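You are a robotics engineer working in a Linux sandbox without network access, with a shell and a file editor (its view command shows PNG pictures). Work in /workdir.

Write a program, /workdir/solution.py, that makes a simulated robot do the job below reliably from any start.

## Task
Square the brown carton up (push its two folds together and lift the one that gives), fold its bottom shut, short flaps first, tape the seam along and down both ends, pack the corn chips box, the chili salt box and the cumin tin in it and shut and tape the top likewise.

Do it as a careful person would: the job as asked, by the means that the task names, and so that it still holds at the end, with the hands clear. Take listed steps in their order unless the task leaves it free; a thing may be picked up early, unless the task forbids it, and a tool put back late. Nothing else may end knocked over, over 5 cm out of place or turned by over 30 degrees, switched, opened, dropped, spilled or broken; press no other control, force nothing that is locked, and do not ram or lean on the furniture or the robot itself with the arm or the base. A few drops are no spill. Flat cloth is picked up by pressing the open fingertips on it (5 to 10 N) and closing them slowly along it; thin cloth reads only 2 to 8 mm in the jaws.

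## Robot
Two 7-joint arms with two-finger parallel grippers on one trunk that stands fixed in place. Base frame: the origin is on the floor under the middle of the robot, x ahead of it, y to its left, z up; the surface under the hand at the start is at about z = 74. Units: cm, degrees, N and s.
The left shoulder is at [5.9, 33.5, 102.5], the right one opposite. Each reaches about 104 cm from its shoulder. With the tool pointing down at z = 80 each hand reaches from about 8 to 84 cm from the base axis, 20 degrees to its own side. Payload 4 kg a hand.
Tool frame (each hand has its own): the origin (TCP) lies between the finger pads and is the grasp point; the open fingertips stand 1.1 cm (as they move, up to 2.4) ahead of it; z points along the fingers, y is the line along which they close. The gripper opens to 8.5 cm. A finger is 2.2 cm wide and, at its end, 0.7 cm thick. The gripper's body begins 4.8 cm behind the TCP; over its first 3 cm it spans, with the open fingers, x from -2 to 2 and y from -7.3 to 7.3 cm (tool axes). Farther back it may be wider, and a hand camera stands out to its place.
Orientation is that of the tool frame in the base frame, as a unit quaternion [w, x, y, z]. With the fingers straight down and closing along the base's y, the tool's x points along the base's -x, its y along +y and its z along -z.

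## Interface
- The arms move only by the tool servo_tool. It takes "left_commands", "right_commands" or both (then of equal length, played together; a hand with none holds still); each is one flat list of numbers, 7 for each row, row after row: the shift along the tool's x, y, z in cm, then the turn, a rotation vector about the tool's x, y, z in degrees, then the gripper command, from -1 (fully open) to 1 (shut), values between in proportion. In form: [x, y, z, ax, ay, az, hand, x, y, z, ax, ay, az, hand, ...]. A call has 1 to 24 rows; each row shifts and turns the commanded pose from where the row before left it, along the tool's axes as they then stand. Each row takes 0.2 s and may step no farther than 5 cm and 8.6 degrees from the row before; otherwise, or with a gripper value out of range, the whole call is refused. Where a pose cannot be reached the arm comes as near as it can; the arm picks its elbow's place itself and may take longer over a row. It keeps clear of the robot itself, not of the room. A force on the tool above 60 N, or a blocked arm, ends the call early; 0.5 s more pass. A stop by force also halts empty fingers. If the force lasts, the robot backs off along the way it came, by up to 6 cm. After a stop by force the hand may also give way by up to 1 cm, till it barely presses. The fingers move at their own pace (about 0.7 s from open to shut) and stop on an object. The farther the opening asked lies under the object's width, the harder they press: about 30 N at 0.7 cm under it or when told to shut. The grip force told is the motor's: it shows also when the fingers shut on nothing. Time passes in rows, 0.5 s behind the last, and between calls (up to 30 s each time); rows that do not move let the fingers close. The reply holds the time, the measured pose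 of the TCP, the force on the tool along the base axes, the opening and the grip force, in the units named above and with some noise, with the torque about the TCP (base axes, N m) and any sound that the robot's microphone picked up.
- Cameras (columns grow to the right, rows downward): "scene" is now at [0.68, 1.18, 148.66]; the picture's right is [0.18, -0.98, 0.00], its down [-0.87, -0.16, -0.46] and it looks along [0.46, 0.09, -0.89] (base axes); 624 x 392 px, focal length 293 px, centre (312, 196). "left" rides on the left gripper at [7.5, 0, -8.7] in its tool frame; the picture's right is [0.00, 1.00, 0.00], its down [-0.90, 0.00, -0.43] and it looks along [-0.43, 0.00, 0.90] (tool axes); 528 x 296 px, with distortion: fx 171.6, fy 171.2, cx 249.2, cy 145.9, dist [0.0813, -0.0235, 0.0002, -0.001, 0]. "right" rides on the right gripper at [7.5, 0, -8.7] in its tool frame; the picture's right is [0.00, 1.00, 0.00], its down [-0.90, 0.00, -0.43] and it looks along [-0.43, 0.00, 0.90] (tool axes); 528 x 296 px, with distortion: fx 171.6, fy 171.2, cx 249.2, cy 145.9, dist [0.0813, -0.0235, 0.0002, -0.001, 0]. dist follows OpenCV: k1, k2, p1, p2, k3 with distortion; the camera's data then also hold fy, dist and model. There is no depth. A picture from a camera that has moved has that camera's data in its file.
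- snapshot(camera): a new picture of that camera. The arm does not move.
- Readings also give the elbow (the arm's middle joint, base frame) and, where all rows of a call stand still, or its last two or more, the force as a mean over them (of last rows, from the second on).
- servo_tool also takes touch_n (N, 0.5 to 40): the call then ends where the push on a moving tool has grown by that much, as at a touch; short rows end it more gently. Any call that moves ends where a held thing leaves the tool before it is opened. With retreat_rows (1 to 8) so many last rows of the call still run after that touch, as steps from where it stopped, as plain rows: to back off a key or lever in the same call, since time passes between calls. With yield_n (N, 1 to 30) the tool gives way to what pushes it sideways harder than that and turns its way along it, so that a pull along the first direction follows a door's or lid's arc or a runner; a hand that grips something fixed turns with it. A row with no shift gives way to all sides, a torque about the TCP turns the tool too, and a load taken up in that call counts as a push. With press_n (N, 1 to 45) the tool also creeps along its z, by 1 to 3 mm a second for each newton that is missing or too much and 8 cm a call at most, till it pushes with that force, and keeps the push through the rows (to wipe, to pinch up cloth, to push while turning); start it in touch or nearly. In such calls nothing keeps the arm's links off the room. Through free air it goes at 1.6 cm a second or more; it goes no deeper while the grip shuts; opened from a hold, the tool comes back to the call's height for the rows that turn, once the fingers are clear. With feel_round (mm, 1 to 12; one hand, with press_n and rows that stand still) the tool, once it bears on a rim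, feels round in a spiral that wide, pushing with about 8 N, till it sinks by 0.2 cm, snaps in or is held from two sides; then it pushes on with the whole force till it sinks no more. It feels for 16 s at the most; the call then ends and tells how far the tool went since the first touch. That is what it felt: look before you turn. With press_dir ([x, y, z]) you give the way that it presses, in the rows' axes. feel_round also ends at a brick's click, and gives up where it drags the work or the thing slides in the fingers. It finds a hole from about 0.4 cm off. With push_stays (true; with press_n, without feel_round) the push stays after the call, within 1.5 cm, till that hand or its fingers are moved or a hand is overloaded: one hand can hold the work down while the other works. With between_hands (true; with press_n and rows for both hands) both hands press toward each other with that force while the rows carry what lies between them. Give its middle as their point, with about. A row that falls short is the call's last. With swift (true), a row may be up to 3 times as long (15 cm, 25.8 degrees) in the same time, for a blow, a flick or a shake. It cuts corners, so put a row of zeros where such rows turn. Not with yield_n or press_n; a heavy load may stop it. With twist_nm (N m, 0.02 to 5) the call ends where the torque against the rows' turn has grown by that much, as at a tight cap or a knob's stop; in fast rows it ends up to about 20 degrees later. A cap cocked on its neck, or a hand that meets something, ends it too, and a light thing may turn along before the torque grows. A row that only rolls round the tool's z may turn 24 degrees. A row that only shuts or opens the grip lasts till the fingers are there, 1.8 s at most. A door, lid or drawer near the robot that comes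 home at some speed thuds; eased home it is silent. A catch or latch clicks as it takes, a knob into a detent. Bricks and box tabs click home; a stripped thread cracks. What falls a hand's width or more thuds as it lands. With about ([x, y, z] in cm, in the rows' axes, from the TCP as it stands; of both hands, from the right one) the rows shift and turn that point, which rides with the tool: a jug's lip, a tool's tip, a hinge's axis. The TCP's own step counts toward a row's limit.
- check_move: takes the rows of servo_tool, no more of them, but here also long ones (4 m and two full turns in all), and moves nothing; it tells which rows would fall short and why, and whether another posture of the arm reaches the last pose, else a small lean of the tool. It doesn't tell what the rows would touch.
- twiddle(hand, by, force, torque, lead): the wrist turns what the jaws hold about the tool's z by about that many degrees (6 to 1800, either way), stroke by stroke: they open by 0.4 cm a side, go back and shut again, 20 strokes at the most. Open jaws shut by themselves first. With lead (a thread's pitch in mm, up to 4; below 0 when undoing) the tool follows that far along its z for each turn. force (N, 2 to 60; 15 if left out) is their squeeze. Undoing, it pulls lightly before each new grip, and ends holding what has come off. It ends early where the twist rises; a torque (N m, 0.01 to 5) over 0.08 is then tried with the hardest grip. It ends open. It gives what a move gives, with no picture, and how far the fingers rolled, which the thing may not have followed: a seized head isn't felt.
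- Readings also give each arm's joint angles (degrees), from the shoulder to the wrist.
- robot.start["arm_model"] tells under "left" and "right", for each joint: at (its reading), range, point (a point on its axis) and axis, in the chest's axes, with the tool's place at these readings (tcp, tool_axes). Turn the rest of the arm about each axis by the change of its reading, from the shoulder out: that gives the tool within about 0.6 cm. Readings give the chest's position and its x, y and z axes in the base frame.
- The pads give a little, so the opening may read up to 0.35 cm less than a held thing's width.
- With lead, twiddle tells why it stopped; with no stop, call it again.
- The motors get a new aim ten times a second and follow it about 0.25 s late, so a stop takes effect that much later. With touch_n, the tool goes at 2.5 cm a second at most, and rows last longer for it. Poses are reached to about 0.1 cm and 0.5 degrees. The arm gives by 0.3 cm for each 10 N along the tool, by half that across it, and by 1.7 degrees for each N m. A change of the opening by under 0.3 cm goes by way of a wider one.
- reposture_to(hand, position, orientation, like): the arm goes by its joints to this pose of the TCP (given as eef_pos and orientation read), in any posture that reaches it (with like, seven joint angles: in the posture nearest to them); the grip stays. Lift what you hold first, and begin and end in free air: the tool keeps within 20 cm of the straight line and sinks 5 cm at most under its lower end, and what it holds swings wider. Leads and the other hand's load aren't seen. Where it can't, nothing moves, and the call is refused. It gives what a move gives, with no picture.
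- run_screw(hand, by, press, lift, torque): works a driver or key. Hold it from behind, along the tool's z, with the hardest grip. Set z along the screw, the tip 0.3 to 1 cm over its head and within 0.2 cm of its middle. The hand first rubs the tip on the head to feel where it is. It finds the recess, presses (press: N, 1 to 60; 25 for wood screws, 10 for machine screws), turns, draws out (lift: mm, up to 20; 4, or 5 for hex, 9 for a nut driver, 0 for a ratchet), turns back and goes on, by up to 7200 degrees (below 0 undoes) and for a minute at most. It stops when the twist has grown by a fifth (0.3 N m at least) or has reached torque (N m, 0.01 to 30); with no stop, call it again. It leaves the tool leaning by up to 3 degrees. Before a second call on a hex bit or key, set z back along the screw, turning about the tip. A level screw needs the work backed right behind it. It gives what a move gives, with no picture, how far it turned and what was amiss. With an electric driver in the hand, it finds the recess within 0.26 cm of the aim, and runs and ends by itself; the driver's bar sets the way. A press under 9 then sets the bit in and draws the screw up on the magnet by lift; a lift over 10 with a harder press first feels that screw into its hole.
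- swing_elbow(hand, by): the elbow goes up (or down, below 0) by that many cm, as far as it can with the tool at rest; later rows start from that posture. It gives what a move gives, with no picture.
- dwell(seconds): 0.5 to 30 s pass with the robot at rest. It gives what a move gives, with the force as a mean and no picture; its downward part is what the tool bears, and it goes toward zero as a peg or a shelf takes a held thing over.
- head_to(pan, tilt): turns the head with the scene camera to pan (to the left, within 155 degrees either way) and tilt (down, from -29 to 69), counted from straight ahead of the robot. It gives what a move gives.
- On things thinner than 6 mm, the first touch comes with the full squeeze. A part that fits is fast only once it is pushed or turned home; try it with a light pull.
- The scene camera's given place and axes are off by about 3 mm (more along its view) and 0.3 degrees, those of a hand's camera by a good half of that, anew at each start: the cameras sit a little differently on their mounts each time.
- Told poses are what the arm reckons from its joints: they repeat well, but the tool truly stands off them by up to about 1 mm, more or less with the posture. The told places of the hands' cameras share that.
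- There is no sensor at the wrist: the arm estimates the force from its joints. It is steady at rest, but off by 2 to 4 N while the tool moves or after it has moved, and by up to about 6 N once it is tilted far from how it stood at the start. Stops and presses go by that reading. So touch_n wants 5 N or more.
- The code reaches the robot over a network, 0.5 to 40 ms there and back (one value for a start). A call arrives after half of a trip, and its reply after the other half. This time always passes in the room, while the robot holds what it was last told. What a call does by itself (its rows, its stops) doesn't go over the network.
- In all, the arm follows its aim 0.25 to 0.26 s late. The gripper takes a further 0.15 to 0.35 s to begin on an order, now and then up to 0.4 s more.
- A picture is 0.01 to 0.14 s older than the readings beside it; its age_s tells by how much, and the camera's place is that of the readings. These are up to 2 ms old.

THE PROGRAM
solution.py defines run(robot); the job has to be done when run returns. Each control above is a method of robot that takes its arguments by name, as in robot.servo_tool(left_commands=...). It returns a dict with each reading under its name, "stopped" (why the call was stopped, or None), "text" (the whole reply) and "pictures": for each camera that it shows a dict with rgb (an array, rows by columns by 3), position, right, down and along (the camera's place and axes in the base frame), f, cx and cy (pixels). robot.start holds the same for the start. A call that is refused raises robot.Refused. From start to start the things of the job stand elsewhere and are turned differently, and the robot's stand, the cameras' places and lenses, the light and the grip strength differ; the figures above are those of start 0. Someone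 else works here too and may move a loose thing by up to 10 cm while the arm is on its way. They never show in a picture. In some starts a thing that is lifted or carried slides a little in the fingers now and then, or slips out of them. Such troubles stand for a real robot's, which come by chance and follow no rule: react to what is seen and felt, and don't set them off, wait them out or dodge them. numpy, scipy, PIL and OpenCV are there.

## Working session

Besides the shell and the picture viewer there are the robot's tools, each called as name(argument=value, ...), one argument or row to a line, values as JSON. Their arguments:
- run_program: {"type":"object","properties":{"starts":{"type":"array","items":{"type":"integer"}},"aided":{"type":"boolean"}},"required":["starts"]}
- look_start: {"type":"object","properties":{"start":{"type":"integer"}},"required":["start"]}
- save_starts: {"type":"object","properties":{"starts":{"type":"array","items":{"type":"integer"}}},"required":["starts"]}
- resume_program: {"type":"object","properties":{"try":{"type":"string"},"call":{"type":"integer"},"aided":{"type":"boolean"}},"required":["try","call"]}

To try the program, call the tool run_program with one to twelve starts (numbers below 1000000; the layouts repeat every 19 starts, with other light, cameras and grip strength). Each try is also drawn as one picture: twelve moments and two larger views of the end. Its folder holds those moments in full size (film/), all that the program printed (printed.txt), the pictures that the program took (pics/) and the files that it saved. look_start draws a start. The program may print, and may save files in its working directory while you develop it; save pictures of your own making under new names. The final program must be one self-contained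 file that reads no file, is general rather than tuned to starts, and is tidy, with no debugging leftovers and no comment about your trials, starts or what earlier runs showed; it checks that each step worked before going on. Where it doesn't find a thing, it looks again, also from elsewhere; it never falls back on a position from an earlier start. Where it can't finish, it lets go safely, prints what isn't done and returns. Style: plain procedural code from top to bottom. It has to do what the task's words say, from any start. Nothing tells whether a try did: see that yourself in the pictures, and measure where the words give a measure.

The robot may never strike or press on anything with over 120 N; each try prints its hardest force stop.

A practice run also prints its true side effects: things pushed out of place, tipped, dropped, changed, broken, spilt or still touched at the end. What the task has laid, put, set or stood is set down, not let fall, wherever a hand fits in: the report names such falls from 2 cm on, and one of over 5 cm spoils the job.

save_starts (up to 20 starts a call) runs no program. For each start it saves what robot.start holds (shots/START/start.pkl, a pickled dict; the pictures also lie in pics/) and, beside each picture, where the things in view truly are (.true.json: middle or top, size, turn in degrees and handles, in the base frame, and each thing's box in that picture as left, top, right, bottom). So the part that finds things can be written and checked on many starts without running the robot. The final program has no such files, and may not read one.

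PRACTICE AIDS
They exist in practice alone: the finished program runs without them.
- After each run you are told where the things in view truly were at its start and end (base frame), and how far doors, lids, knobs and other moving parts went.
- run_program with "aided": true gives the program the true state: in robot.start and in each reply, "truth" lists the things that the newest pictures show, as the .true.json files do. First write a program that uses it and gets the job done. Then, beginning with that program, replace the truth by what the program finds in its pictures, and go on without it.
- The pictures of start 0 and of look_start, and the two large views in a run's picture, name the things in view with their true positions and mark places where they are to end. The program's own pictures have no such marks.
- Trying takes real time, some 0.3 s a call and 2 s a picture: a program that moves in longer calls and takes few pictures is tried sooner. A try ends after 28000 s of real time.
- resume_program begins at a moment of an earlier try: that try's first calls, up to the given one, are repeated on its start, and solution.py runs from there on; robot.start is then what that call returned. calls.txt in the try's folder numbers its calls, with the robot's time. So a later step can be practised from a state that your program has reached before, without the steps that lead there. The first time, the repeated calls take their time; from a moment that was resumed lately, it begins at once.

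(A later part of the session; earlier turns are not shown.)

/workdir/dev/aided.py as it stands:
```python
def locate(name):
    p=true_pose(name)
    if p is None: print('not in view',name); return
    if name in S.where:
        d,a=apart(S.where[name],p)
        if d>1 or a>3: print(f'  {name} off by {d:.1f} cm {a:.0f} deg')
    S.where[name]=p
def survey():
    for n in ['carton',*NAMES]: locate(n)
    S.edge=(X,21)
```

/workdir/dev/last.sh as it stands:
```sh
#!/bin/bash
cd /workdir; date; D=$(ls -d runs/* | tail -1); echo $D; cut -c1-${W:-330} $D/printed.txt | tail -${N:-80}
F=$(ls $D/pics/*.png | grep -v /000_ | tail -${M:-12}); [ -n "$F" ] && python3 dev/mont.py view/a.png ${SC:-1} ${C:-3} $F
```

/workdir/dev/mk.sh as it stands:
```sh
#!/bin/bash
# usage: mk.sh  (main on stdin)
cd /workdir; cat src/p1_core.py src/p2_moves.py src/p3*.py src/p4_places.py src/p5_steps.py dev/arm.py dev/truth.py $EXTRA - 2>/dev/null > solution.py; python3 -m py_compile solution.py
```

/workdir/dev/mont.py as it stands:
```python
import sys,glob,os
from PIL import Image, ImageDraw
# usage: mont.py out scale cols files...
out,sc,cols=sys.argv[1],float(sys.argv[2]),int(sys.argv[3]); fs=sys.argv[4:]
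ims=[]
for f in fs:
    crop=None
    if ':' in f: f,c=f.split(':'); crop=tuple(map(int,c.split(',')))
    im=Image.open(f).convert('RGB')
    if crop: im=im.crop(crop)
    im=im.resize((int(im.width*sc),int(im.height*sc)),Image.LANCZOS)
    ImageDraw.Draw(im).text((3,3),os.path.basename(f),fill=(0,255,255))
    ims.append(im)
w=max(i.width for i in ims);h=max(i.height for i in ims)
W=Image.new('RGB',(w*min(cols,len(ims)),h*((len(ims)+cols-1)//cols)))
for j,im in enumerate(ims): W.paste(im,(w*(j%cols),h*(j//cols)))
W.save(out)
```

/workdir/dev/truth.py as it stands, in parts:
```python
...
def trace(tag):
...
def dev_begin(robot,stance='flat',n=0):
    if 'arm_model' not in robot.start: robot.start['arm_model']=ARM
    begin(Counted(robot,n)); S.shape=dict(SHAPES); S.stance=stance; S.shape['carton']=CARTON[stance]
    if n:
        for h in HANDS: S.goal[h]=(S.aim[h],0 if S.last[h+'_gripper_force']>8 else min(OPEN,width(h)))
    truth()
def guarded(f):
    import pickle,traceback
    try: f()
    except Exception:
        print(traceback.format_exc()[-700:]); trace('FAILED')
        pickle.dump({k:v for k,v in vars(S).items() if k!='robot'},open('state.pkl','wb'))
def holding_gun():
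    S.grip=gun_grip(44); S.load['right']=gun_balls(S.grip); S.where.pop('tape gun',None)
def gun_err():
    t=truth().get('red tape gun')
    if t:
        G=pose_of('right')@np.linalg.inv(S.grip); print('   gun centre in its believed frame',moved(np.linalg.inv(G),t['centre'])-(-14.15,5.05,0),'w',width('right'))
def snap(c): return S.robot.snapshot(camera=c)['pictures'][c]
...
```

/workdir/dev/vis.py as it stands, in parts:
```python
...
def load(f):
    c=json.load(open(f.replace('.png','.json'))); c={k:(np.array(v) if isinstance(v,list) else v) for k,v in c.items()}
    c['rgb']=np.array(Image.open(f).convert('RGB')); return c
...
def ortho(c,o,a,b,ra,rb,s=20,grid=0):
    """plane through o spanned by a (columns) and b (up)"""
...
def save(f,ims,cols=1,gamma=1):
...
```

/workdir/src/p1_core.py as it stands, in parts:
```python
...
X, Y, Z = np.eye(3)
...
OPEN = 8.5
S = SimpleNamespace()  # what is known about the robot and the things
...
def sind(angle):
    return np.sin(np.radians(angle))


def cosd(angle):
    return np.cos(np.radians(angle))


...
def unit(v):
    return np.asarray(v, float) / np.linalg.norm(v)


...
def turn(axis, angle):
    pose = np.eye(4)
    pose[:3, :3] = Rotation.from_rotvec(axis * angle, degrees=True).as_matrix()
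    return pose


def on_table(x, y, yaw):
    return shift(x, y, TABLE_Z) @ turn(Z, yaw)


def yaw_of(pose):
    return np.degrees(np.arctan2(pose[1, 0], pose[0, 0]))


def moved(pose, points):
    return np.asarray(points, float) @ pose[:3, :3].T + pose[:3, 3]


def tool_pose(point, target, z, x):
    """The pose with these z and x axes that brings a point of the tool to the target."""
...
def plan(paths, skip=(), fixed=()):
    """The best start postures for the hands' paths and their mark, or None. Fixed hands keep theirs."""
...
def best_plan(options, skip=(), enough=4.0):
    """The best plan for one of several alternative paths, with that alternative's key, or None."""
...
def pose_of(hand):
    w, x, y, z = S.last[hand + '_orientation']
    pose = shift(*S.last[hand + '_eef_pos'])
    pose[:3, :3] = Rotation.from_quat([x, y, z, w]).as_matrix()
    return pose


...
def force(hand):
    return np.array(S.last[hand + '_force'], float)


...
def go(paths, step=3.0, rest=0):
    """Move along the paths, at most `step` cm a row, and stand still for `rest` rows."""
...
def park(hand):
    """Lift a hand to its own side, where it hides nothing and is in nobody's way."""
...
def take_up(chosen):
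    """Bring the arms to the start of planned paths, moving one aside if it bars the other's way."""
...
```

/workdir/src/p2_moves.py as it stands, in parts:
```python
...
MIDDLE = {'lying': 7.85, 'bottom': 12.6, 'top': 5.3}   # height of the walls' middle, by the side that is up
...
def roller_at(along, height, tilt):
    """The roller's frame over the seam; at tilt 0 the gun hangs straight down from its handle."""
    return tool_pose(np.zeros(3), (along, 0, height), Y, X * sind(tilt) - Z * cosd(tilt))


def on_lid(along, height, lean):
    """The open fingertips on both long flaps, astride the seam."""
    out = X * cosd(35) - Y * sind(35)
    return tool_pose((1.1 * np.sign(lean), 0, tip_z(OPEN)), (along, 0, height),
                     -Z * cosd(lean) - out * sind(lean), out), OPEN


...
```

View /workdir/view/a.png

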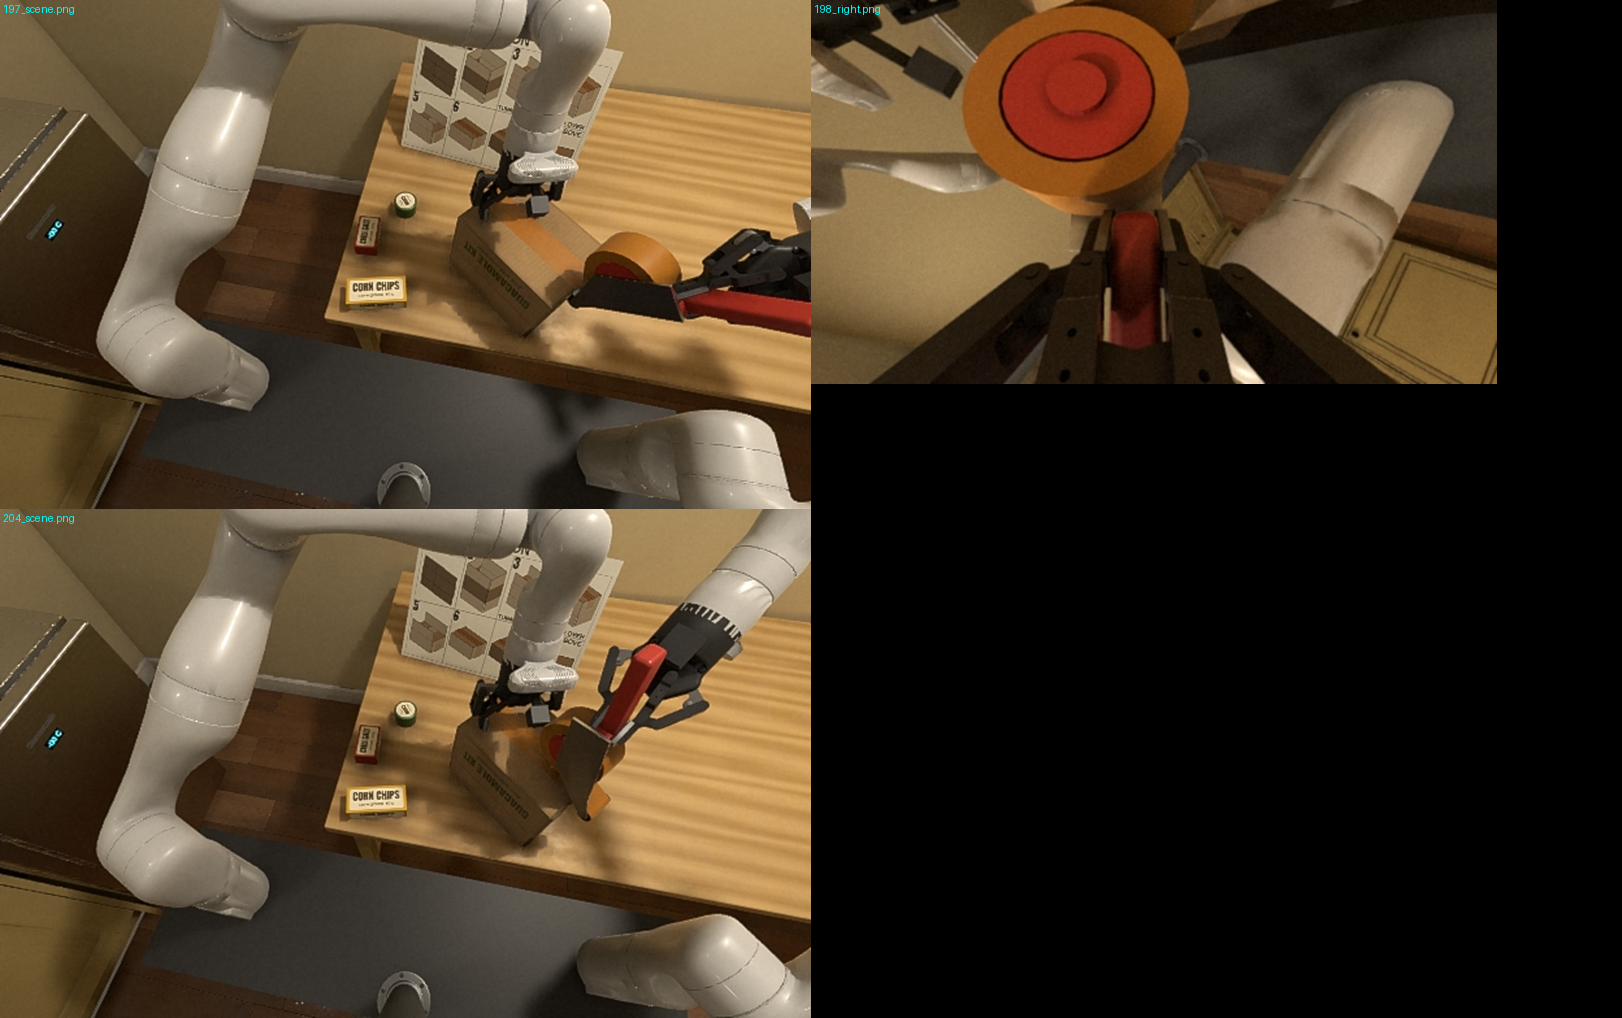

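View /workdir/runs/039_start0/film.png

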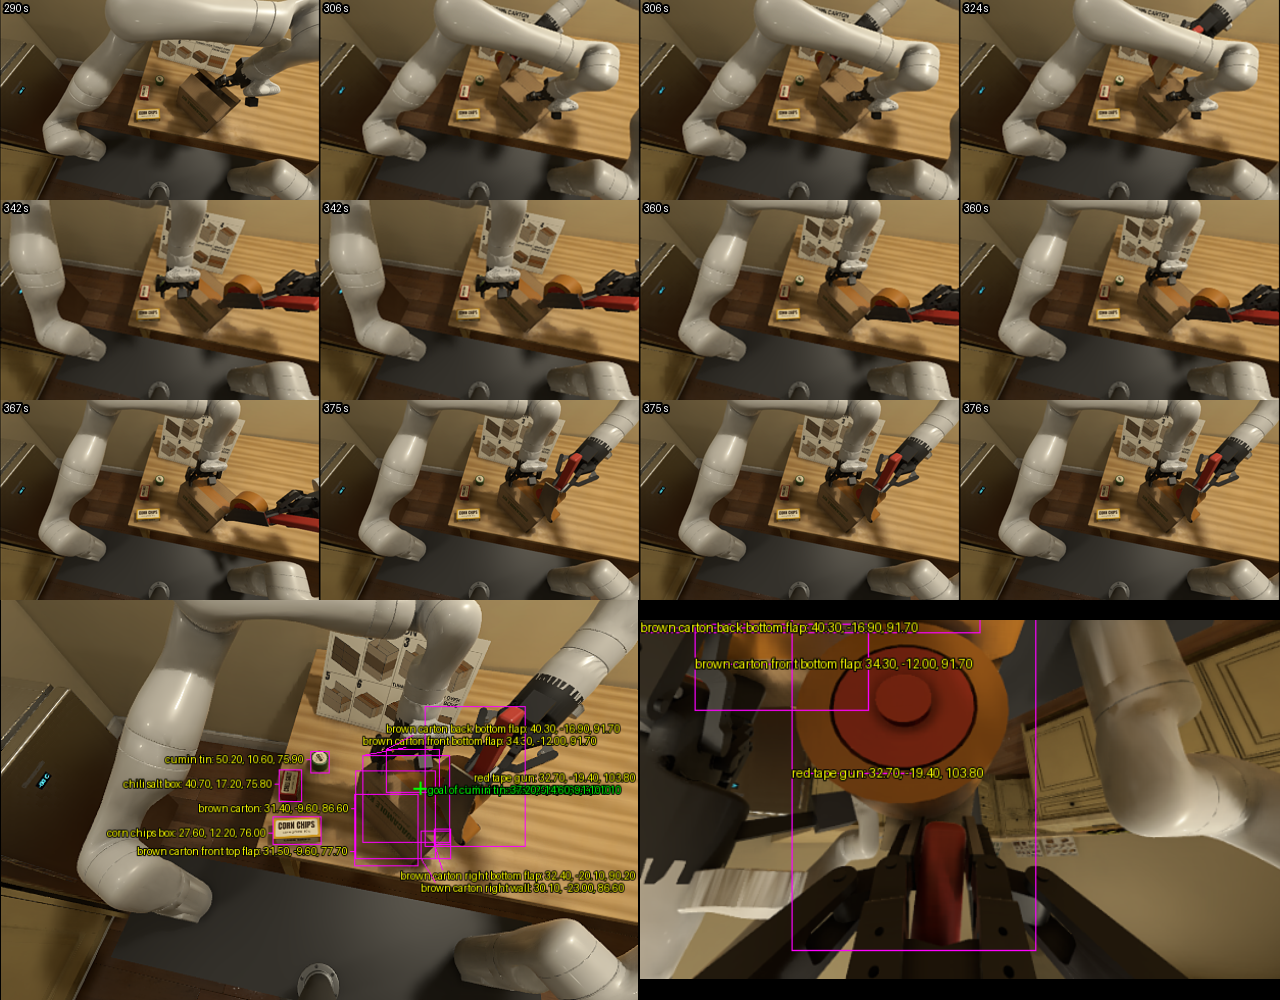

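```bash
cd /workdir && cat dev/vis.py; ls view; grep -l "gun" runs/*/solution.py | head -3; for d in runs/02[0-9]* runs/03[0-3]*; do echo -n "$d: "; ls $d/pics | grep png | grep -v ^000 | tr '\n' ' '; echo; done
```

```text
import numpy as np, json, cv2
from PIL import Image
def load(f):
    c=json.load(open(f.replace('.png','.json'))); c={k:(np.array(v) if isinstance(v,list) else v) for k,v in c.items()}
    c['rgb']=np.array(Image.open(f).convert('RGB')); return c
def project(c,P):
    d=np.asarray(P,float)-c['position']; z=d@c['along']; x=d@c['right']/z; y=d@c['down']/z
    if 'dist' in c:
        k1,k2,p1,p2,k3=c['dist']; r=x*x+y*y; s=1+k1*r+k2*r*r+k3*r**3
        x,y=x*s+2*p1*x*y+p2*(r+2*x*x), y*s+p1*(r+2*y*y)+2*p2*x*y
        x=np.where(r>4.0,99,x)
    x=np.where(z>0,x,99)
    return np.stack([c['cx']+c['f']*x,c['cy']+c.get('fy',c['f'])*y],-1)
def ray(c,uv):
    K=np.array([[c['f'],0,c['cx']],[0,c.get('fy',c['f']),c['cy']],[0,0,1.]])
    x,y=cv2.undistortPointsIter(np.array([[uv]],float),K,c.get('dist',np.zeros(5)),None,None,(3,50,1e-9))[0,0]
    d=c['along']+x*c['right']+y*c['down']; return d/np.linalg.norm(d)
def ortho(c,o,a,b,ra,rb,s=20,grid=0):
    """plane through o spanned by a (columns) and b (up)"""
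    A=np.arange(ra[0],ra[1],1/s); B=np.arange(rb[1],rb[0],-1/s)
    P=np.asarray(o)+A[None,:,None]*np.asarray(a)+B[:,None,None]*np.asarray(b)
    uv=project(c,P).astype(np.float32)
    im=cv2.remap(c['rgb'],uv[...,0],uv[...,1],cv2.INTER_CUBIC)
    if grid:
        ov=im.copy()
        for x in range(int(np.ceil(ra[0])),int(ra[1])+1):
            if x%grid==0:
                cv2.line(ov,(int((x-ra[0])*s),0),(int((x-ra[0])*s),im.shape[0]),(0,255,255),1); cv2.putText(im,str(x),(int((x-ra[0])*s)+2,12),0,.4,(0,255,255))
        for y in range(int(np.ceil(rb[0])),int(rb[1])+1):
            if y%grid==0:
                cv2.line(ov,(0,int((rb[1]-y)*s)),(im.shape[1],int((rb[1]-y)*s)),(0,255,255),1); cv2.putText(im,str(y),(2,int((rb[1]-y)*s)-2),0,.4,(0,255,255))
        im=cv2.addWeighted(im,.8,ov,.2,0)
    return im
def save(f,ims,cols=1,gamma=1):
    h=max(i.shape[0] for i in ims); w=max(i.shape[1] for i in ims)
    W=np.zeros((h*((len(ims)+cols-1)//cols),w*min(cols,len(ims)),3),np.uint8)
    for j,i in enumerate(ims):
        if i.ndim==2: i=np.dstack([i]*3)
        W[h*(j//cols):h*(j//cols)+i.shape[0],w*(j%cols):w*(j%cols)+i.shape[1]]=i
    if gamma!=1: W=(255*(W/255.)**gamma).astype(np.uint8)
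    Image.fromarray(W).save(f)
a.png
all0.png
all1.png
b.png
lay.png
runs/009_start0/solution.py
runs/010_start0/solution.py
runs/011_start0/solution.py
runs/020_start0: 
runs/021_start0: 049_scene.png 061_scene.png 070_scene.png 073_scene.png 
runs/022_start0: 076_scene.png 083_scene.png 088_scene.png 098_scene.png 
runs/023_start0: 077_scene.png 078_scene.png 
runs/024_start0: 077_scene.png 078_scene.png 082_scene.png 
runs/025_start0: 086_scene.png 091_scene.png 095_scene.png 108_scene.png 117_scene.png 
runs/026_start0: 120_scene.png 124_scene.png 137_scene.png 146_scene.png 
runs/027_start0: 121_scene.png 129_scene.png 134_scene.png 144_scene.png 
runs/028_start0: 183_scene.png 
runs/029_start0: 184_scene.png 192_scene.png 203_scene.png 212_scene.png 
runs/030_start0: 214_scene.png 232_scene.png 233_left.png 
runs/031_start0: 235_left.png 246_scene.png 250_scene.png 255_scene.png 256_left.png 
runs/032_start0: 259_scene.png 260_left.png 262_left.png 268_scene.png 269_left.png 
runs/033_start0: 236_left.png 257_scene.png 258_left.png ls: cannot access 'runs/020_start0/pics': No such file or directory
```

```bash
cd /workdir && EXTRA=dev/aided.py dev/mk.sh <<'EOF'
def run(robot):
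    dev_begin(robot); survey()
    def job():
        G=S.where['tape gun']; print(G[:3,3],yaw_of(G))
        for spot,h,tilt,yaw in (((13,-3),20,25,0),((13,-3),20,60,180),((13,-3),20,60,90)):
            x=moved(turn(Z,yaw),X)
            # camera looks along (-0.43,0,0.9) in the tool
            look=-Z*cosd(tilt-25)+x*sind(tilt-25)
            z=-Z*cosd(tilt)+x*sind(tilt)
            P=G@tool_pose((7.5,0,-8.7),np.array([*spot,3])-look*h,z,x)
            c=plan({'right':[(P,OPEN)]})
            if c: take_up(c); snap('right')
            else: print('no',spot,h,tilt,yaw)
    guarded(job)
EOF
```

```text
(no output)
```

run_program(
  starts=[0],
  aided=true,
)

```text
start 0: the program ran to its end; ended at 5 s after 3 calls; force stops 0; side effects: none; picture: runs/040_start0/film.png
truly, at the start (base frame, cm): brown carton middle [39.3, -9.0, 74.2], turned -102.0 degrees; corn chips box middle [27.6, 12.2, 76.0], turned -76.0 degrees; brown carton inside top [35.0, -8.1, 81.8], turned -102.0 degrees; chili salt box middle [40.7, 17.2, 75.8], turned 5.0 degrees; cumin tin middle [50.2, 10.6, 75.9], turned -141.0 degrees; brown carton back top flap middle [44.9, -25.5, 75.1], turned to 0.0 degrees (shut 90.0, open 0.0); brown carton back wall middle [36.2, -23.7, 75.1], turned to 178.0 degrees (shut 90.0, open 0.0); brown carton front top flap middle [48.0, -10.9, 74.2], turned to 0.0 degrees (shut 90.0, open 0.0); brown carton left top flap middle [48.4, -7.4, 74.8], turned to 0.0 degrees (shut 90.0, open 0.0); brown carton left wall middle [40.1, -5.6, 74.8], turned to 2.0 degrees (shut 90.0, open 0.0); brown carton back bottom flap middle [27.5, -21.8, 75.1], turned to 0.0 degrees (shut 90.0, open 0.0); brown carton front bottom flap middle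 [30.7, -7.2, 74.2], turned to 0.0 degrees (shut 90.0, open 0.0); red tape gun middle [47.4, -52.3, 76.9], turned 25.0 degrees; carton leaflet middle [75.8, -6.7, 87.3], turned -99.0 degrees; brown carton left bottom flap middle [31.8, -3.8, 74.8], turned to 0.0 degrees (shut 90.0, open 0.0)
truly, at the end (base frame, cm): brown carton middle [39.3, -9.0, 74.2], turned -102.0 degrees; corn chips box middle [27.6, 12.2, 76.0], turned -76.0 degrees; brown carton inside top [35.0, -8.1, 81.8], turned -102.0 degrees; chili salt box middle [40.7, 17.2, 75.8], turned 5.0 degrees; cumin tin middle [50.2, 10.6, 75.9], turned -141.0 degrees; red tape gun middle [47.4, -52.3, 76.9], turned 25.0 degrees; brown carton right top flap middle [43.8, -28.9, 74.4], turned to -0.0 degrees (shut 90.0, open 0.0); brown carton back top flap middle [44.9, -25.5, 75.1], turned to 0.0 degrees (shut 90.0, open 0.0); brown carton back wall middle [36.2, -23.7, 75.1], turned to 178.0 degrees (shut 90.0, open 0.0); brown carton left wall middle [40.1, -5.6, 74.8], turned to 2.0 degrees (shut 90.0, open 0.0); brown carton left top flap middle [48.4, -7.4, 74.8], turned to 0.0 degrees (shut 90.0, open 0.0); brown carton left bottom flap middle [31.8, -3.8, 74.8], turned to 0.0 degrees (shut 90.0, open 0.0); brown carton front top flap middle [48.0, -10.9, 74.2], turned to 0.0 degrees (shut 90.0, open 0.0); carton leaflet middle [75.8, -6.7, 87.3], turned -99.0 degrees; brown carton front bottom flap middle [30.7, -7.2, 74.2], turned to 0.0 degrees (shut 90.0, open 0.0); brown carton back bottom flap middle [27.5, -21.8, 75.1], turned to 0.0 degrees (shut 90.0, open 0.0)
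truly, parts that move: brown carton back top flap turns from 90 (shut) to 0 (open) degrees: 0 at the start, 0 to 0 on the way, 0 at the end; brown carton back wall turns from 90 (shut) to 0 (open) degrees: 178 at the start, 178 to 178 on the way, 178 at the end; brown carton front top flap turns from 90 (shut) to 0 (open) degrees: 0 at the start, 0 to 0 on the way, 0 at the end; brown carton left top flap turns from 90 (shut) to 0 (open) degrees: 0 at the start, 0 to 0 on the way, 0 at the end; brown carton left wall turns from 90 (shut) to 0 (open) degrees: 2 at the start, 2 to 2 on the way, 2 at the end; brown carton back bottom flap turns from 90 (shut) to 0 (open) degrees: 0 at the start, 0 to 0 on the way, 0 at the end; brown carton front bottom flap turns from 90 (shut) to 0 (open) degrees: 0 at the start, 0 to 0 on the way, 0 at the end; brown carton left bottom flap turns from 90 (shut) to 0 (open) degrees: 0 at the start, 0 to 0 on the way, 0 at the end
[ 47.4 -52.3  74. ] 25.0
no (13, -3) 20 60 180
no (13, -3) 20 60 90
```

```bash
cd /workdir && python3 - <<'EOF'
import sys,glob; sys.path.insert(0,'dev')
from vis import *
f=sorted(glob.glob('runs/040_start0/pics/*right.png'))[-1]; print(f)
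c=load(f); a=np.array([np.cos(np.radians(25)),np.sin(np.radians(25)),0]); b=np.cross([0,0,1],a)
save('view/a.png',[ortho(c,(47.4,-52.3,74+h),a,b,(2,20),(-9,7),45,2) for h in (0.4,5.4)],2,gamma=.55)
EOF
```

```text
runs/040_start0/pics/003_right.png
```

View /workdir/view/a.png

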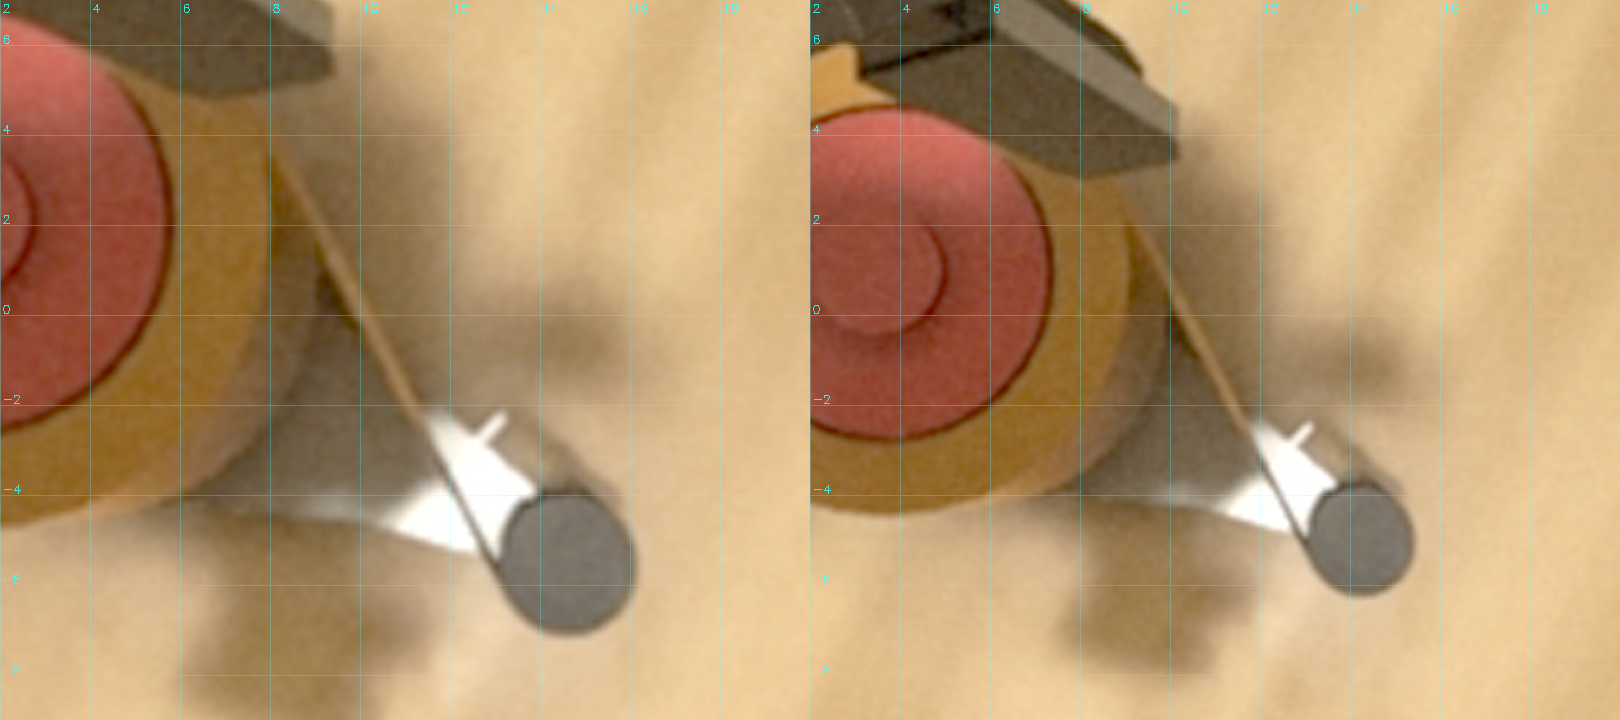

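```bash
cd /workdir && EXTRA=dev/aided.py dev/mk.sh <<'EOF'
SHOWN=()
def run(robot):
    dev_begin(robot,'bottom',149); survey(); holding_gun(); S.where['leaflet']=on_table(75.8,-6.7,-99)
    def job():
        F=on_table(37.3,-14.4,-130); lid=MIDDLE[S.stance]+5.3; m=F[:3,0]
        def hold(s,z,lean): p,j=on_lid(s,lid+z,lean); return F@p,j
        def gun(s,z,t): return F@roller_at(s,lid+z,t)@S.grip,0
        def tr(tag):
            G=np.linalg.inv(F)@pose_of('right')@np.linalg.inv(S.grip); h=' '.join(x[7:] for x in S.heard); S.heard=[]
            print(tag,f'#{S.robot.n}','roller',np.round(G[:3,3]-(0,0,lid),2).tolist(),'F',force('right')@F[:3,:3],'T',np.round(np.array(S.last['right_torque'])@F[:3,1],2),'L',force('left')[2],h)
        S.goal['left']=hold(-6,-1,-10); S.goal['right']=gun(8,1,-38)
        z=1.0; T=-54
        for s in (10,11.2):
            go({'right':[gun(s,z,T)]},.5,3); tr(f'top {s}')
        for s,z in ((11.7,.85),(12.1,.55),(12.3,.1),(12.3,-1)):
            go({'right':[gun(s,z,T)]},.3,3); tr(f'corner {s} {z}')
        gun_err()
        for s,z in ((12.1,-1),(11.9,-1),(11.7,-1),(11.7,-2),(11.7,-3),(11.7,-4),(11.7,-5),(11.7,-6),(11.7,-7)):
            go({'right':[gun(s,z,T)]},.4,3); tr(f'leg {s} {z}')
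        gun_err(); snap('scene')
        for t in range(-52,-34,2):
            go({'right':[gun(11.7,-7,t)]},1,3); done=any('snap' in x for x in S.heard); tr(f'tilt {t}')
            if done: break
        gun_err()
        go({'right':[gun(15,-7,t)]},.5,3); tr('off')
        go({'right':[gun(22,5,t)]},1.5,3); tr('away')
        go({'left':[hold(-6,10,-10)]},1.5,3); trace('end')
        snap('scene')
    guarded(job)
EOF
```

```text
(no output)
```

resume_program(
  try="038_start0",
  call=149,
  aided=true,
)

```text
start 0: the program ran to its end; ended at 396 s after 29 calls; force stops 0; side effects: tape gun is still touched; picture: runs/041_start0/film.png
truly, at the start (base frame, cm): brown carton middle [39.3, -9.0, 74.2], turned -102.0 degrees; corn chips box middle [27.6, 12.2, 76.0], turned -76.0 degrees; brown carton inside top [35.0, -8.1, 81.8], turned -102.0 degrees; chili salt box middle [40.7, 17.2, 75.8], turned 5.0 degrees; cumin tin middle [50.2, 10.6, 75.9], turned -141.0 degrees; brown carton back top flap middle [44.9, -25.5, 75.1], turned to 0.0 degrees (shut 90.0, open 0.0); brown carton back wall middle [36.2, -23.7, 75.1], turned to 178.0 degrees (shut 90.0, open 0.0); brown carton front top flap middle [48.0, -10.9, 74.2], turned to 0.0 degrees (shut 90.0, open 0.0); brown carton left top flap middle [48.4, -7.4, 74.8], turned to 0.0 degrees (shut 90.0, open 0.0); brown carton left wall middle [40.1, -5.6, 74.8], turned to 2.0 degrees (shut 90.0, open 0.0); brown carton back bottom flap middle [27.5, -21.8, 75.1], turned to 0.0 degrees (shut 90.0, open 0.0); brown carton front bottom flap middle [30.7, -7.2, 74.2], turned to 0.0 degrees (shut 90.0, open 0.0); red tape gun middle [47.4, -52.3, 76.9], turned 25.0 degrees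; carton leaflet middle [75.8, -6.7, 87.3], turned -99.0 degrees; brown carton left bottom flap middle [31.8, -3.8, 74.8], turned to 0.0 degrees (shut 90.0, open 0.0)
truly, at the end (base frame, cm): brown carton middle [31.4, -9.4, 86.6], turned -131.0 degrees; corn chips box middle [27.6, 12.2, 76.0], turned -76.0 degrees; brown carton inside top [37.2, -14.4, 91.1], turned -131.0 degrees; chili salt box middle [40.7, 17.2, 75.8], turned 5.0 degrees; cumin tin middle [50.2, 10.6, 75.9], turned -141.0 degrees; red tape gun middle [20.5, -34.4, 110.9], turned 50.0 degrees; brown carton left bottom flap middle [42.2, -8.7, 91.2], turned to 91.2 degrees (shut 90.0, open 0.0); brown carton front bottom flap middle [34.3, -11.9, 91.7], turned to 90.4 degrees (shut 90.0, open 0.0); brown carton back bottom flap middle [40.3, -16.7, 91.7], turned to 90.4 degrees (shut 90.0, open 0.0); brown carton left wall middle [44.6, -5.8, 86.6], turned to 90.9 degrees (shut 90.0, open 0.0); brown carton right bottom flap middle [32.5, -19.9, 91.1], turned to 93.8 degrees (shut 90.0, open 0.0); brown carton back wall middle [43.2, -19.2, 86.6], turned to 89.1 degrees (shut 90.0, open 0.0); brown carton right wall middle [30.0, -22.8, 86.6], turned to 90.9 degrees (shut 90.0, open 0.0); brown carton left top flap middle [44.6, -5.8, 78.2], turned to -0.0 degrees (shut 90.0, open 0.0); brown carton front top flap middle [31.4, -9.4, 77.8], turned to 0.9 degrees (shut 90.0, open 0.0); brown carton back top flap middle [43.2, -19.2, 77.8], turned to 0.6 degrees (shut 90.0, open 0.0)
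truly, parts that move: brown carton back top flap turns from 90 (shut) to 0 (open) degrees: 0 at the start, 0 to 1.2 on the way, 0.6 at the end; brown carton back wall turns from 90 (shut) to 0 (open) degrees: 178 at the start, 89.1 to 178 on the way, 89.1 at the end; brown carton front top flap turns from 90 (shut) to 0 (open) degrees: 0 at the start, 0 to 1.3 on the way, 0.9 at the end; brown carton left top flap turns from 90 (shut) to 0 (open) degrees: 0 at the start, 0 to 0 on the way, -0 at the end; brown carton left wall turns from 90 (shut) to 0 (open) degrees: 2 at the start, 2 to 90.9 on the way, 90.9 at the end; brown carton back bottom flap turns from 90 (shut) to 0 (open) degrees: 0 at the start, 0 to 90.4 on the way, 90.4 at the end; brown carton front bottom flap turns from 90 (shut) to 0 (open) degrees: 0 at the start, 0 to 90.4 on the way, 90.4 at the end; brown carton left bottom flap turns from 90 (shut) to 0 (open) degrees: 0 at the start, 0 to 91.2 on the way, 91.2 at the end
not in view leaflet
top 10 #150 roller [9.95, -0.07, 1.18] F [-3.5 -0.8  1.3] T 0.51 L 20.2 rip
top 11.2 #151 roller [11.07, 0.01, 1.18] F [-2.1  1.7  1.1] T 0.72 L 19.9 
corner 11.7 0.85 #152 roller [12.03, -0.03, 0.6] F [1.5 1.1 0.2] T -0.13 L 20.0 
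corner 12.1 0.55 #153 roller [12.51, -0.05, 0.09] F [ 1.   2.1 -3.1] T -0.52 L 20.2 
corner 12.3 0.1 #154 roller [12.63, -0.06, -0.3] F [-1.7  1.3 -4.5] T -0.39 L 20.2 
corner 12.3 -1 #155 roller [12.61, -0.1, -1.41] F [-2.7  0.7 -4.7] T -0.42 L 20.1 
   gun centre in its believed frame [ 0.1 -0.1  0. ] w 2.2
leg 12.1 -1 #156 roller [12.57, -0.05, -1.48] F [ 1.4  2.1 -6.7] T -0.58 L 20.1 
leg 11.9 -1 #157 roller [12.55, -0.08, -1.55] F [ 3.2  2.7 -7.7] T -0.66 L 19.6 rip
leg 11.7 -1 #158 roller [12.48, -0.1, -1.59] F [ 3.9  0.9 -7.4] T -0.9 L 19.5 
leg 11.7 -2 #159 roller [12.5, -0.16, -2.57] F [ 5.1 -0.2 -5.3] T -0.91 L 19.4 rip
leg 11.7 -3 #160 roller [12.47, -0.14, -3.65] F [ 2.8  0.  -4.3] T -1.22 L 19.0 
leg 11.7 -4 #161 roller [12.44, -0.17, -4.62] F [ 3.3 -1.  -4.1] T -1.22 L 19.6 rip
leg 11.7 -5 #162 roller [12.46, -0.16, -5.62] F [ 4.3  0.2 -4.6] T -1.03 L 19.3 
leg 11.7 -6 #163 roller [12.45, -0.17, -6.6] F [ 2.5  0.7 -6.1] T -1.01 L 18.8 
leg 11.7 -7 #164 roller [12.46, -0.19, -7.66] F [ 1.9  2.7 -3.9] T -1.2 L 19.2 
   gun centre in its believed frame [ 0.2 -0.2  0. ] w 2.2
tilt -52 #166 roller [12.46, -0.22, -7.67] F [ 2.   0.5 -3.9] T -1.34 L 18.9 
tilt -50 #167 roller [12.41, -0.23, -7.6] F [ 2.6  1.  -5.3] T -1.14 L 19.3 
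tilt -48 #168 roller [12.39, -0.22, -7.58] F [ 4.1  0.1 -7.1] T -0.85 L 19.2 
tilt -46 #169 roller [12.49, -0.27, -7.39] F [ 7.2  1.4 -1.5] T -1.04 L 19.9 
tilt -44 #170 roller [12.66, -0.23, -7.38] F [13.5  0.9  0.3] T -1.0 L 20.2 
tilt -42 #171 roller [12.85, -0.27, -7.31] F [13.2 -0.7  1. ] T -1.17 L 19.4 
tilt -40 #172 roller [12.8, -0.26, -7.28] F [16.6 -1.3  4.1] T -1.09 L 19.3 
tilt -38 #173 roller [13.13, -0.33, -7.24] F [19.1 -0.3  6.2] T -1.22 L 19.6 
tilt -36 #174 roller [13.12, -0.37, -7.18] F [19.3 -0.1  7.9] T -1.22 L 20.9 
   gun centre in its believed frame [ 0.3 -0.2  0. ] w 2.2
off #175 roller [15.22, -0.15, -7.29] F [ 0.6  0.4 -5.5] T -0.15 L 20.0 
away #176 roller [22.0, -0.1, 4.75] F [-2.2 -1.3 -6.7] T -0.35 L 19.4 snap
end #177 t396 [31.4 -9.4 86.6] y-131 t90 wL91 [ 0  0 -2] [ 0  3 -5]
```

```bash
cd /workdir && cat >> dev/truth.py <<'EOF'
def look_at(hand,target,frm,dist,spins=(0,90,180,270)):
    d=-unit(frm); opts={}
    for sp in spins:
        up=unit(Z-d*(Z@d)) if abs(d[2])<.95 else X
        up=moved(turn(d,sp),up)
        z=d*cosd(25.5)+up*sind(25.5); x=up*cosd(25.5)-d*sind(25.5)
        opts[sp]={hand:[(tool_pose((7.5,0,-8.7),np.asarray(target)-d*dist,z,x),S.goal[hand][1])]}
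    c=best_plan(opts)
    if c: take_up(c); return snap(hand)
    print('cannot look from',frm)
EOF
EXTRA=dev/aided.py dev/mk.sh <<'EOF'
SHOWN=()
def run(robot):
    dev_begin(robot,'bottom',161); survey(); holding_gun(); S.where['leaflet']=on_table(75.8,-6.7,-99)
    def job():
        F=on_table(37.3,-14.4,-130); lid=MIDDLE[S.stance]+5.3; m=F[:3,0]
        def hold(s,z,lean): p,j=on_lid(s,lid+z,lean); return F@p,j
        def gun(s,z,t): return F@roller_at(s,lid+z,t)@S.grip,0
        def tr(tag):
            G=np.linalg.inv(F)@pose_of('right')@np.linalg.inv(S.grip); h=' '.join(x[7:] for x in S.heard); S.heard=[]
            print(tag,f'#{S.robot.n}','roller',np.round(G[:3,3]-(0,0,lid),2).tolist(),'F',force('right')@F[:3,:3],'T',np.round(np.array(S.last['right_torque'])@F[:3,1],2),'L',force('left')[2],h)
        S.goal['left']=hold(-6,-1,-10); S.goal['right']=gun(11.7,-4,-54)
        go({'right':[gun(11.7,-5,-54)]},.4,3); tr('leg')
        go({'right':[gun(12.8,-5,-54),gun(12.8,-5,-36)]},.5,3); tr('tilt')
        for z in np.arange(-5.5,-10.1,-.5):
            go({'right':[gun(12.8,z,-36)]},1,3); done=any('snap' in x for x in S.heard); tr(f'down {z}')
            if done: break
        gun_err()
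        go({'right':[gun(15,z,-36)]},.5,3); tr('off')
        go({'right':[gun(22,5,-36)]},1.5,3); tr('away')
        go({'left':[hold(-6,10,-10)]},1.5,3); trace('end')
        S.shape['carton']=[((-11.4,-7.9,0),(11.4,7.9,18))]
        park('right')
        look_at('left',moved(F,(-11,0,14)),moved(turn(Z,-130),(-1,0,1.)),26)
        look_at('left',moved(F,(11,0,14)),moved(turn(Z,-130),(1,0,1.)),26)
        snap('scene')
    guarded(job)
EOF
```

```text
(no output)
```

resume_program(
  try="041_start0",
  call=161,
  aided=true,
)

```text
start 0: the program ran to its end; ended at 408 s after 22 calls; force stops 0; side effects: tape gun is still touched; picture: runs/042_start0/film.png
truly, at the start (base frame, cm): brown carton middle [39.3, -9.0, 74.2], turned -102.0 degrees; corn chips box middle [27.6, 12.2, 76.0], turned -76.0 degrees; brown carton inside top [35.0, -8.1, 81.8], turned -102.0 degrees; chili salt box middle [40.7, 17.2, 75.8], turned 5.0 degrees; cumin tin middle [50.2, 10.6, 75.9], turned -141.0 degrees; brown carton back top flap middle [44.9, -25.5, 75.1], turned to 0.0 degrees (shut 90.0, open 0.0); brown carton back wall middle [36.2, -23.7, 75.1], turned to 178.0 degrees (shut 90.0, open 0.0); brown carton front top flap middle [48.0, -10.9, 74.2], turned to 0.0 degrees (shut 90.0, open 0.0); brown carton left top flap middle [48.4, -7.4, 74.8], turned to 0.0 degrees (shut 90.0, open 0.0); brown carton left wall middle [40.1, -5.6, 74.8], turned to 2.0 degrees (shut 90.0, open 0.0); brown carton back bottom flap middle [27.5, -21.8, 75.1], turned to 0.0 degrees (shut 90.0, open 0.0); brown carton front bottom flap middle [30.7, -7.2, 74.2], turned to 0.0 degrees (shut 90.0, open 0.0); red tape gun middle [47.4, -52.3, 76.9], turned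 25.0 degrees; carton leaflet middle [75.8, -6.7, 87.3], turned -99.0 degrees; brown carton left bottom flap middle [31.8, -3.8, 74.8], turned to 0.0 degrees (shut 90.0, open 0.0)
truly, at the end (base frame, cm): brown carton middle [31.3, -9.3, 86.6], turned -131.0 degrees; corn chips box middle [27.6, 12.2, 76.0], turned -76.0 degrees; brown carton inside top [37.1, -14.4, 91.1], turned -131.0 degrees; chili salt box middle [40.7, 17.2, 75.8], turned 5.0 degrees; cumin tin middle [50.2, 10.6, 75.9], turned -141.0 degrees; red tape gun middle [39.4, -46.3, 102.4], turned -1.0 degrees; brown carton left wall middle [44.6, -5.8, 86.6], turned to 90.9 degrees (shut 90.0, open 0.0); brown carton left bottom flap middle [42.1, -8.7, 91.2], turned to 92.3 degrees (shut 90.0, open 0.0); brown carton front bottom flap middle [34.2, -11.8, 91.7], turned to 90.5 degrees (shut 90.0, open 0.0); brown carton left top flap middle [44.5, -5.8, 78.2], turned to -0.0 degrees (shut 90.0, open 0.0); brown carton back bottom flap middle [40.2, -16.7, 91.7], turned to 90.4 degrees (shut 90.0, open 0.0); brown carton back wall middle [43.1, -19.2, 86.6], turned to 89.1 degrees (shut 90.0, open 0.0); brown carton right bottom flap middle [32.3, -19.8, 91.1], turned to 93.8 degrees (shut 90.0, open 0.0); brown carton front top flap middle [31.4, -9.4, 77.8], turned to 1.2 degrees (shut 90.0, open 0.0); brown carton back top flap middle [43.1, -19.2, 77.8], turned to 0.3 degrees (shut 90.0, open 0.0); brown carton right wall middle [29.9, -22.7, 86.6], turned to 90.9 degrees (shut 90.0, open 0.0)
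truly, parts that move: brown carton back top flap turns from 90 (shut) to 0 (open) degrees: 0 at the start, 0 to 0.3 on the way, 0.3 at the end; brown carton back wall turns from 90 (shut) to 0 (open) degrees: 178 at the start, 89.1 to 178 on the way, 89.1 at the end; brown carton front top flap turns from 90 (shut) to 0 (open) degrees: 0 at the start, -0.5 to 1.2 on the way, 1.2 at the end; brown carton left top flap turns from 90 (shut) to 0 (open) degrees: 0 at the start, 0 to 0 on the way, -0 at the end; brown carton left wall turns from 90 (shut) to 0 (open) degrees: 2 at the start, 2 to 90.9 on the way, 90.9 at the end; brown carton back bottom flap turns from 90 (shut) to 0 (open) degrees: 0 at the start, 0 to 90.4 on the way, 90.4 at the end; brown carton front bottom flap turns from 90 (shut) to 0 (open) degrees: 0 at the start, 0 to 90.5 on the way, 90.5 at the end; brown carton left bottom flap turns from 90 (shut) to 0 (open) degrees: 0 at the start, 0 to 92.3 on the way, 92.3 at the end
leg #162 roller [12.09, -0.2, -5.29] F [ 8.3 -0.2 -6.1] T -1.42 L 31.4 
tilt #163 roller [12.53, 0.02, -4.81] F [ 2.4 -1.6 -6.4] T -0.71 L 31.1 snap
down -5.5 #164 roller [12.52, -0.03, -5.24] F [ 1.9 -1.  -5.2] T -0.63 L 31.6 
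down -6.0 #165 roller [12.52, -0.04, -5.62] F [ 4.9 -0.9 -1.1] T -0.8 L 31.3 
down -6.5 #166 roller [12.79, -0.17, -6.09] F [ 9.1 -0.7  2.8] T -0.98 L 31.7 
down -7.0 #167 roller [13.07, -0.28, -6.57] F [15.4  0.3  5.5] T -1.2 L 31.9 
down -7.5 #168 roller [13.31, -0.22, -6.99] F [17.9  0.1  7.7] T -1.34 L 31.7 
down -8.0 #169 roller [13.22, -0.23, -7.44] F [21.2 -0.4  9.4] T -1.08 L 31.3 
down -8.5 #170 roller [13.4, -0.32, -7.82] F [25.4 -0.5 10.5] T -1.05 L 31.8 
down -9.0 #171 roller [13.3, -0.36, -8.33] F [23.6  0.1  9. ] T -1.01 L 33.1 
down -9.5 #172 roller [13.49, -0.4, -8.79] F [29.   1.1 12.9] T -0.82 L 33.0 
down -10.0 #173 roller [13.66, -0.7, -9.24] F [30.1  2.3 14.6] T -0.61 L 33.0 
   gun centre in its believed frame [ 0.1 -0.1  0.1] w 2.2
off #174 roller [14.33, 0.05, -9.72] F [-1.6 -1.5 -7.3] T -0.32 L 32.4 
away #175 roller [21.68, 0.05, 5.06] F [-3.1  0.3 -5.7] T -0.42 L 32.0 
end #176 t399 [31.3 -9.3 86.6] y-131 t90 wL91 [-1  0 -2] [ 2  1 -4] 
cannot look from [-0.6 -0.8  1. ]
```

```bash
cd /workdir && N=1 SC=1.5 C=2 dev/last.sh
```

```text
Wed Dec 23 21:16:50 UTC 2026
runs/042_start0
cannot look from [-0.6 -0.8  1. ]
```

View /workdir/view/a.png

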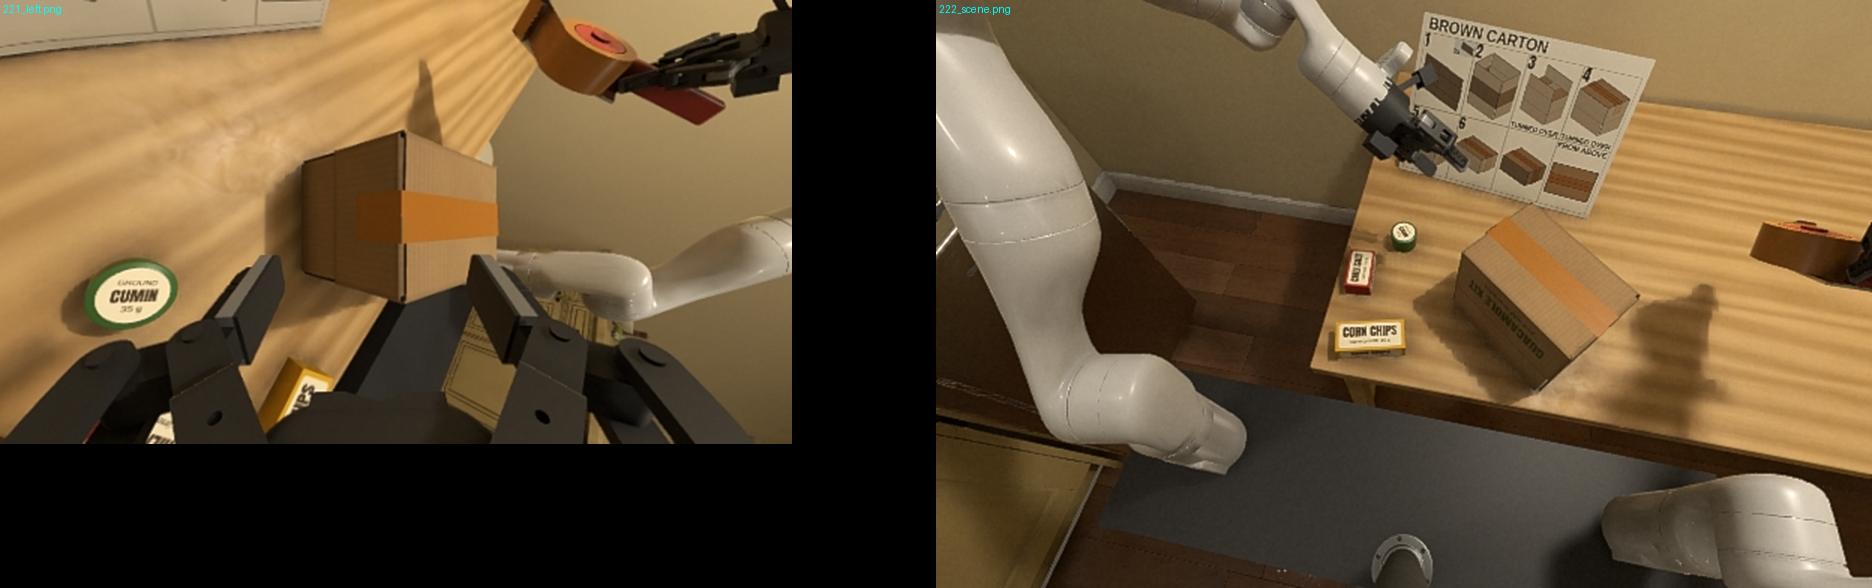

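```bash
cd /workdir && EXTRA=dev/aided.py dev/mk.sh <<'EOF'
SHOWN=()
def run(robot):
    dev_begin(robot,'bottom',176); survey(); holding_gun(); S.where['leaflet']=on_table(75.8,-6.7,-99)
    def job():
        F=S.where['carton']
        S.shape['carton']=[((-11.4,-7.9,0),(11.4,7.9,18))]
        c=best_plan({y:{'right':[(tool_pose(np.zeros(3),(50,-65,105),-Z,turn(Z,y)[:3,0]),0)]} for y in (0,90,270)}); take_up(c)
        for f in ((1,0,1.),(1,-.7,1),(1,.7,1),(1,-1,1.5),(1,0,2)):
            if look_at('left',moved(F,(11,0,14)),moved(turn(Z,-130),f),22): break
    guarded(job)
EOF
```

```text
(no output)
```

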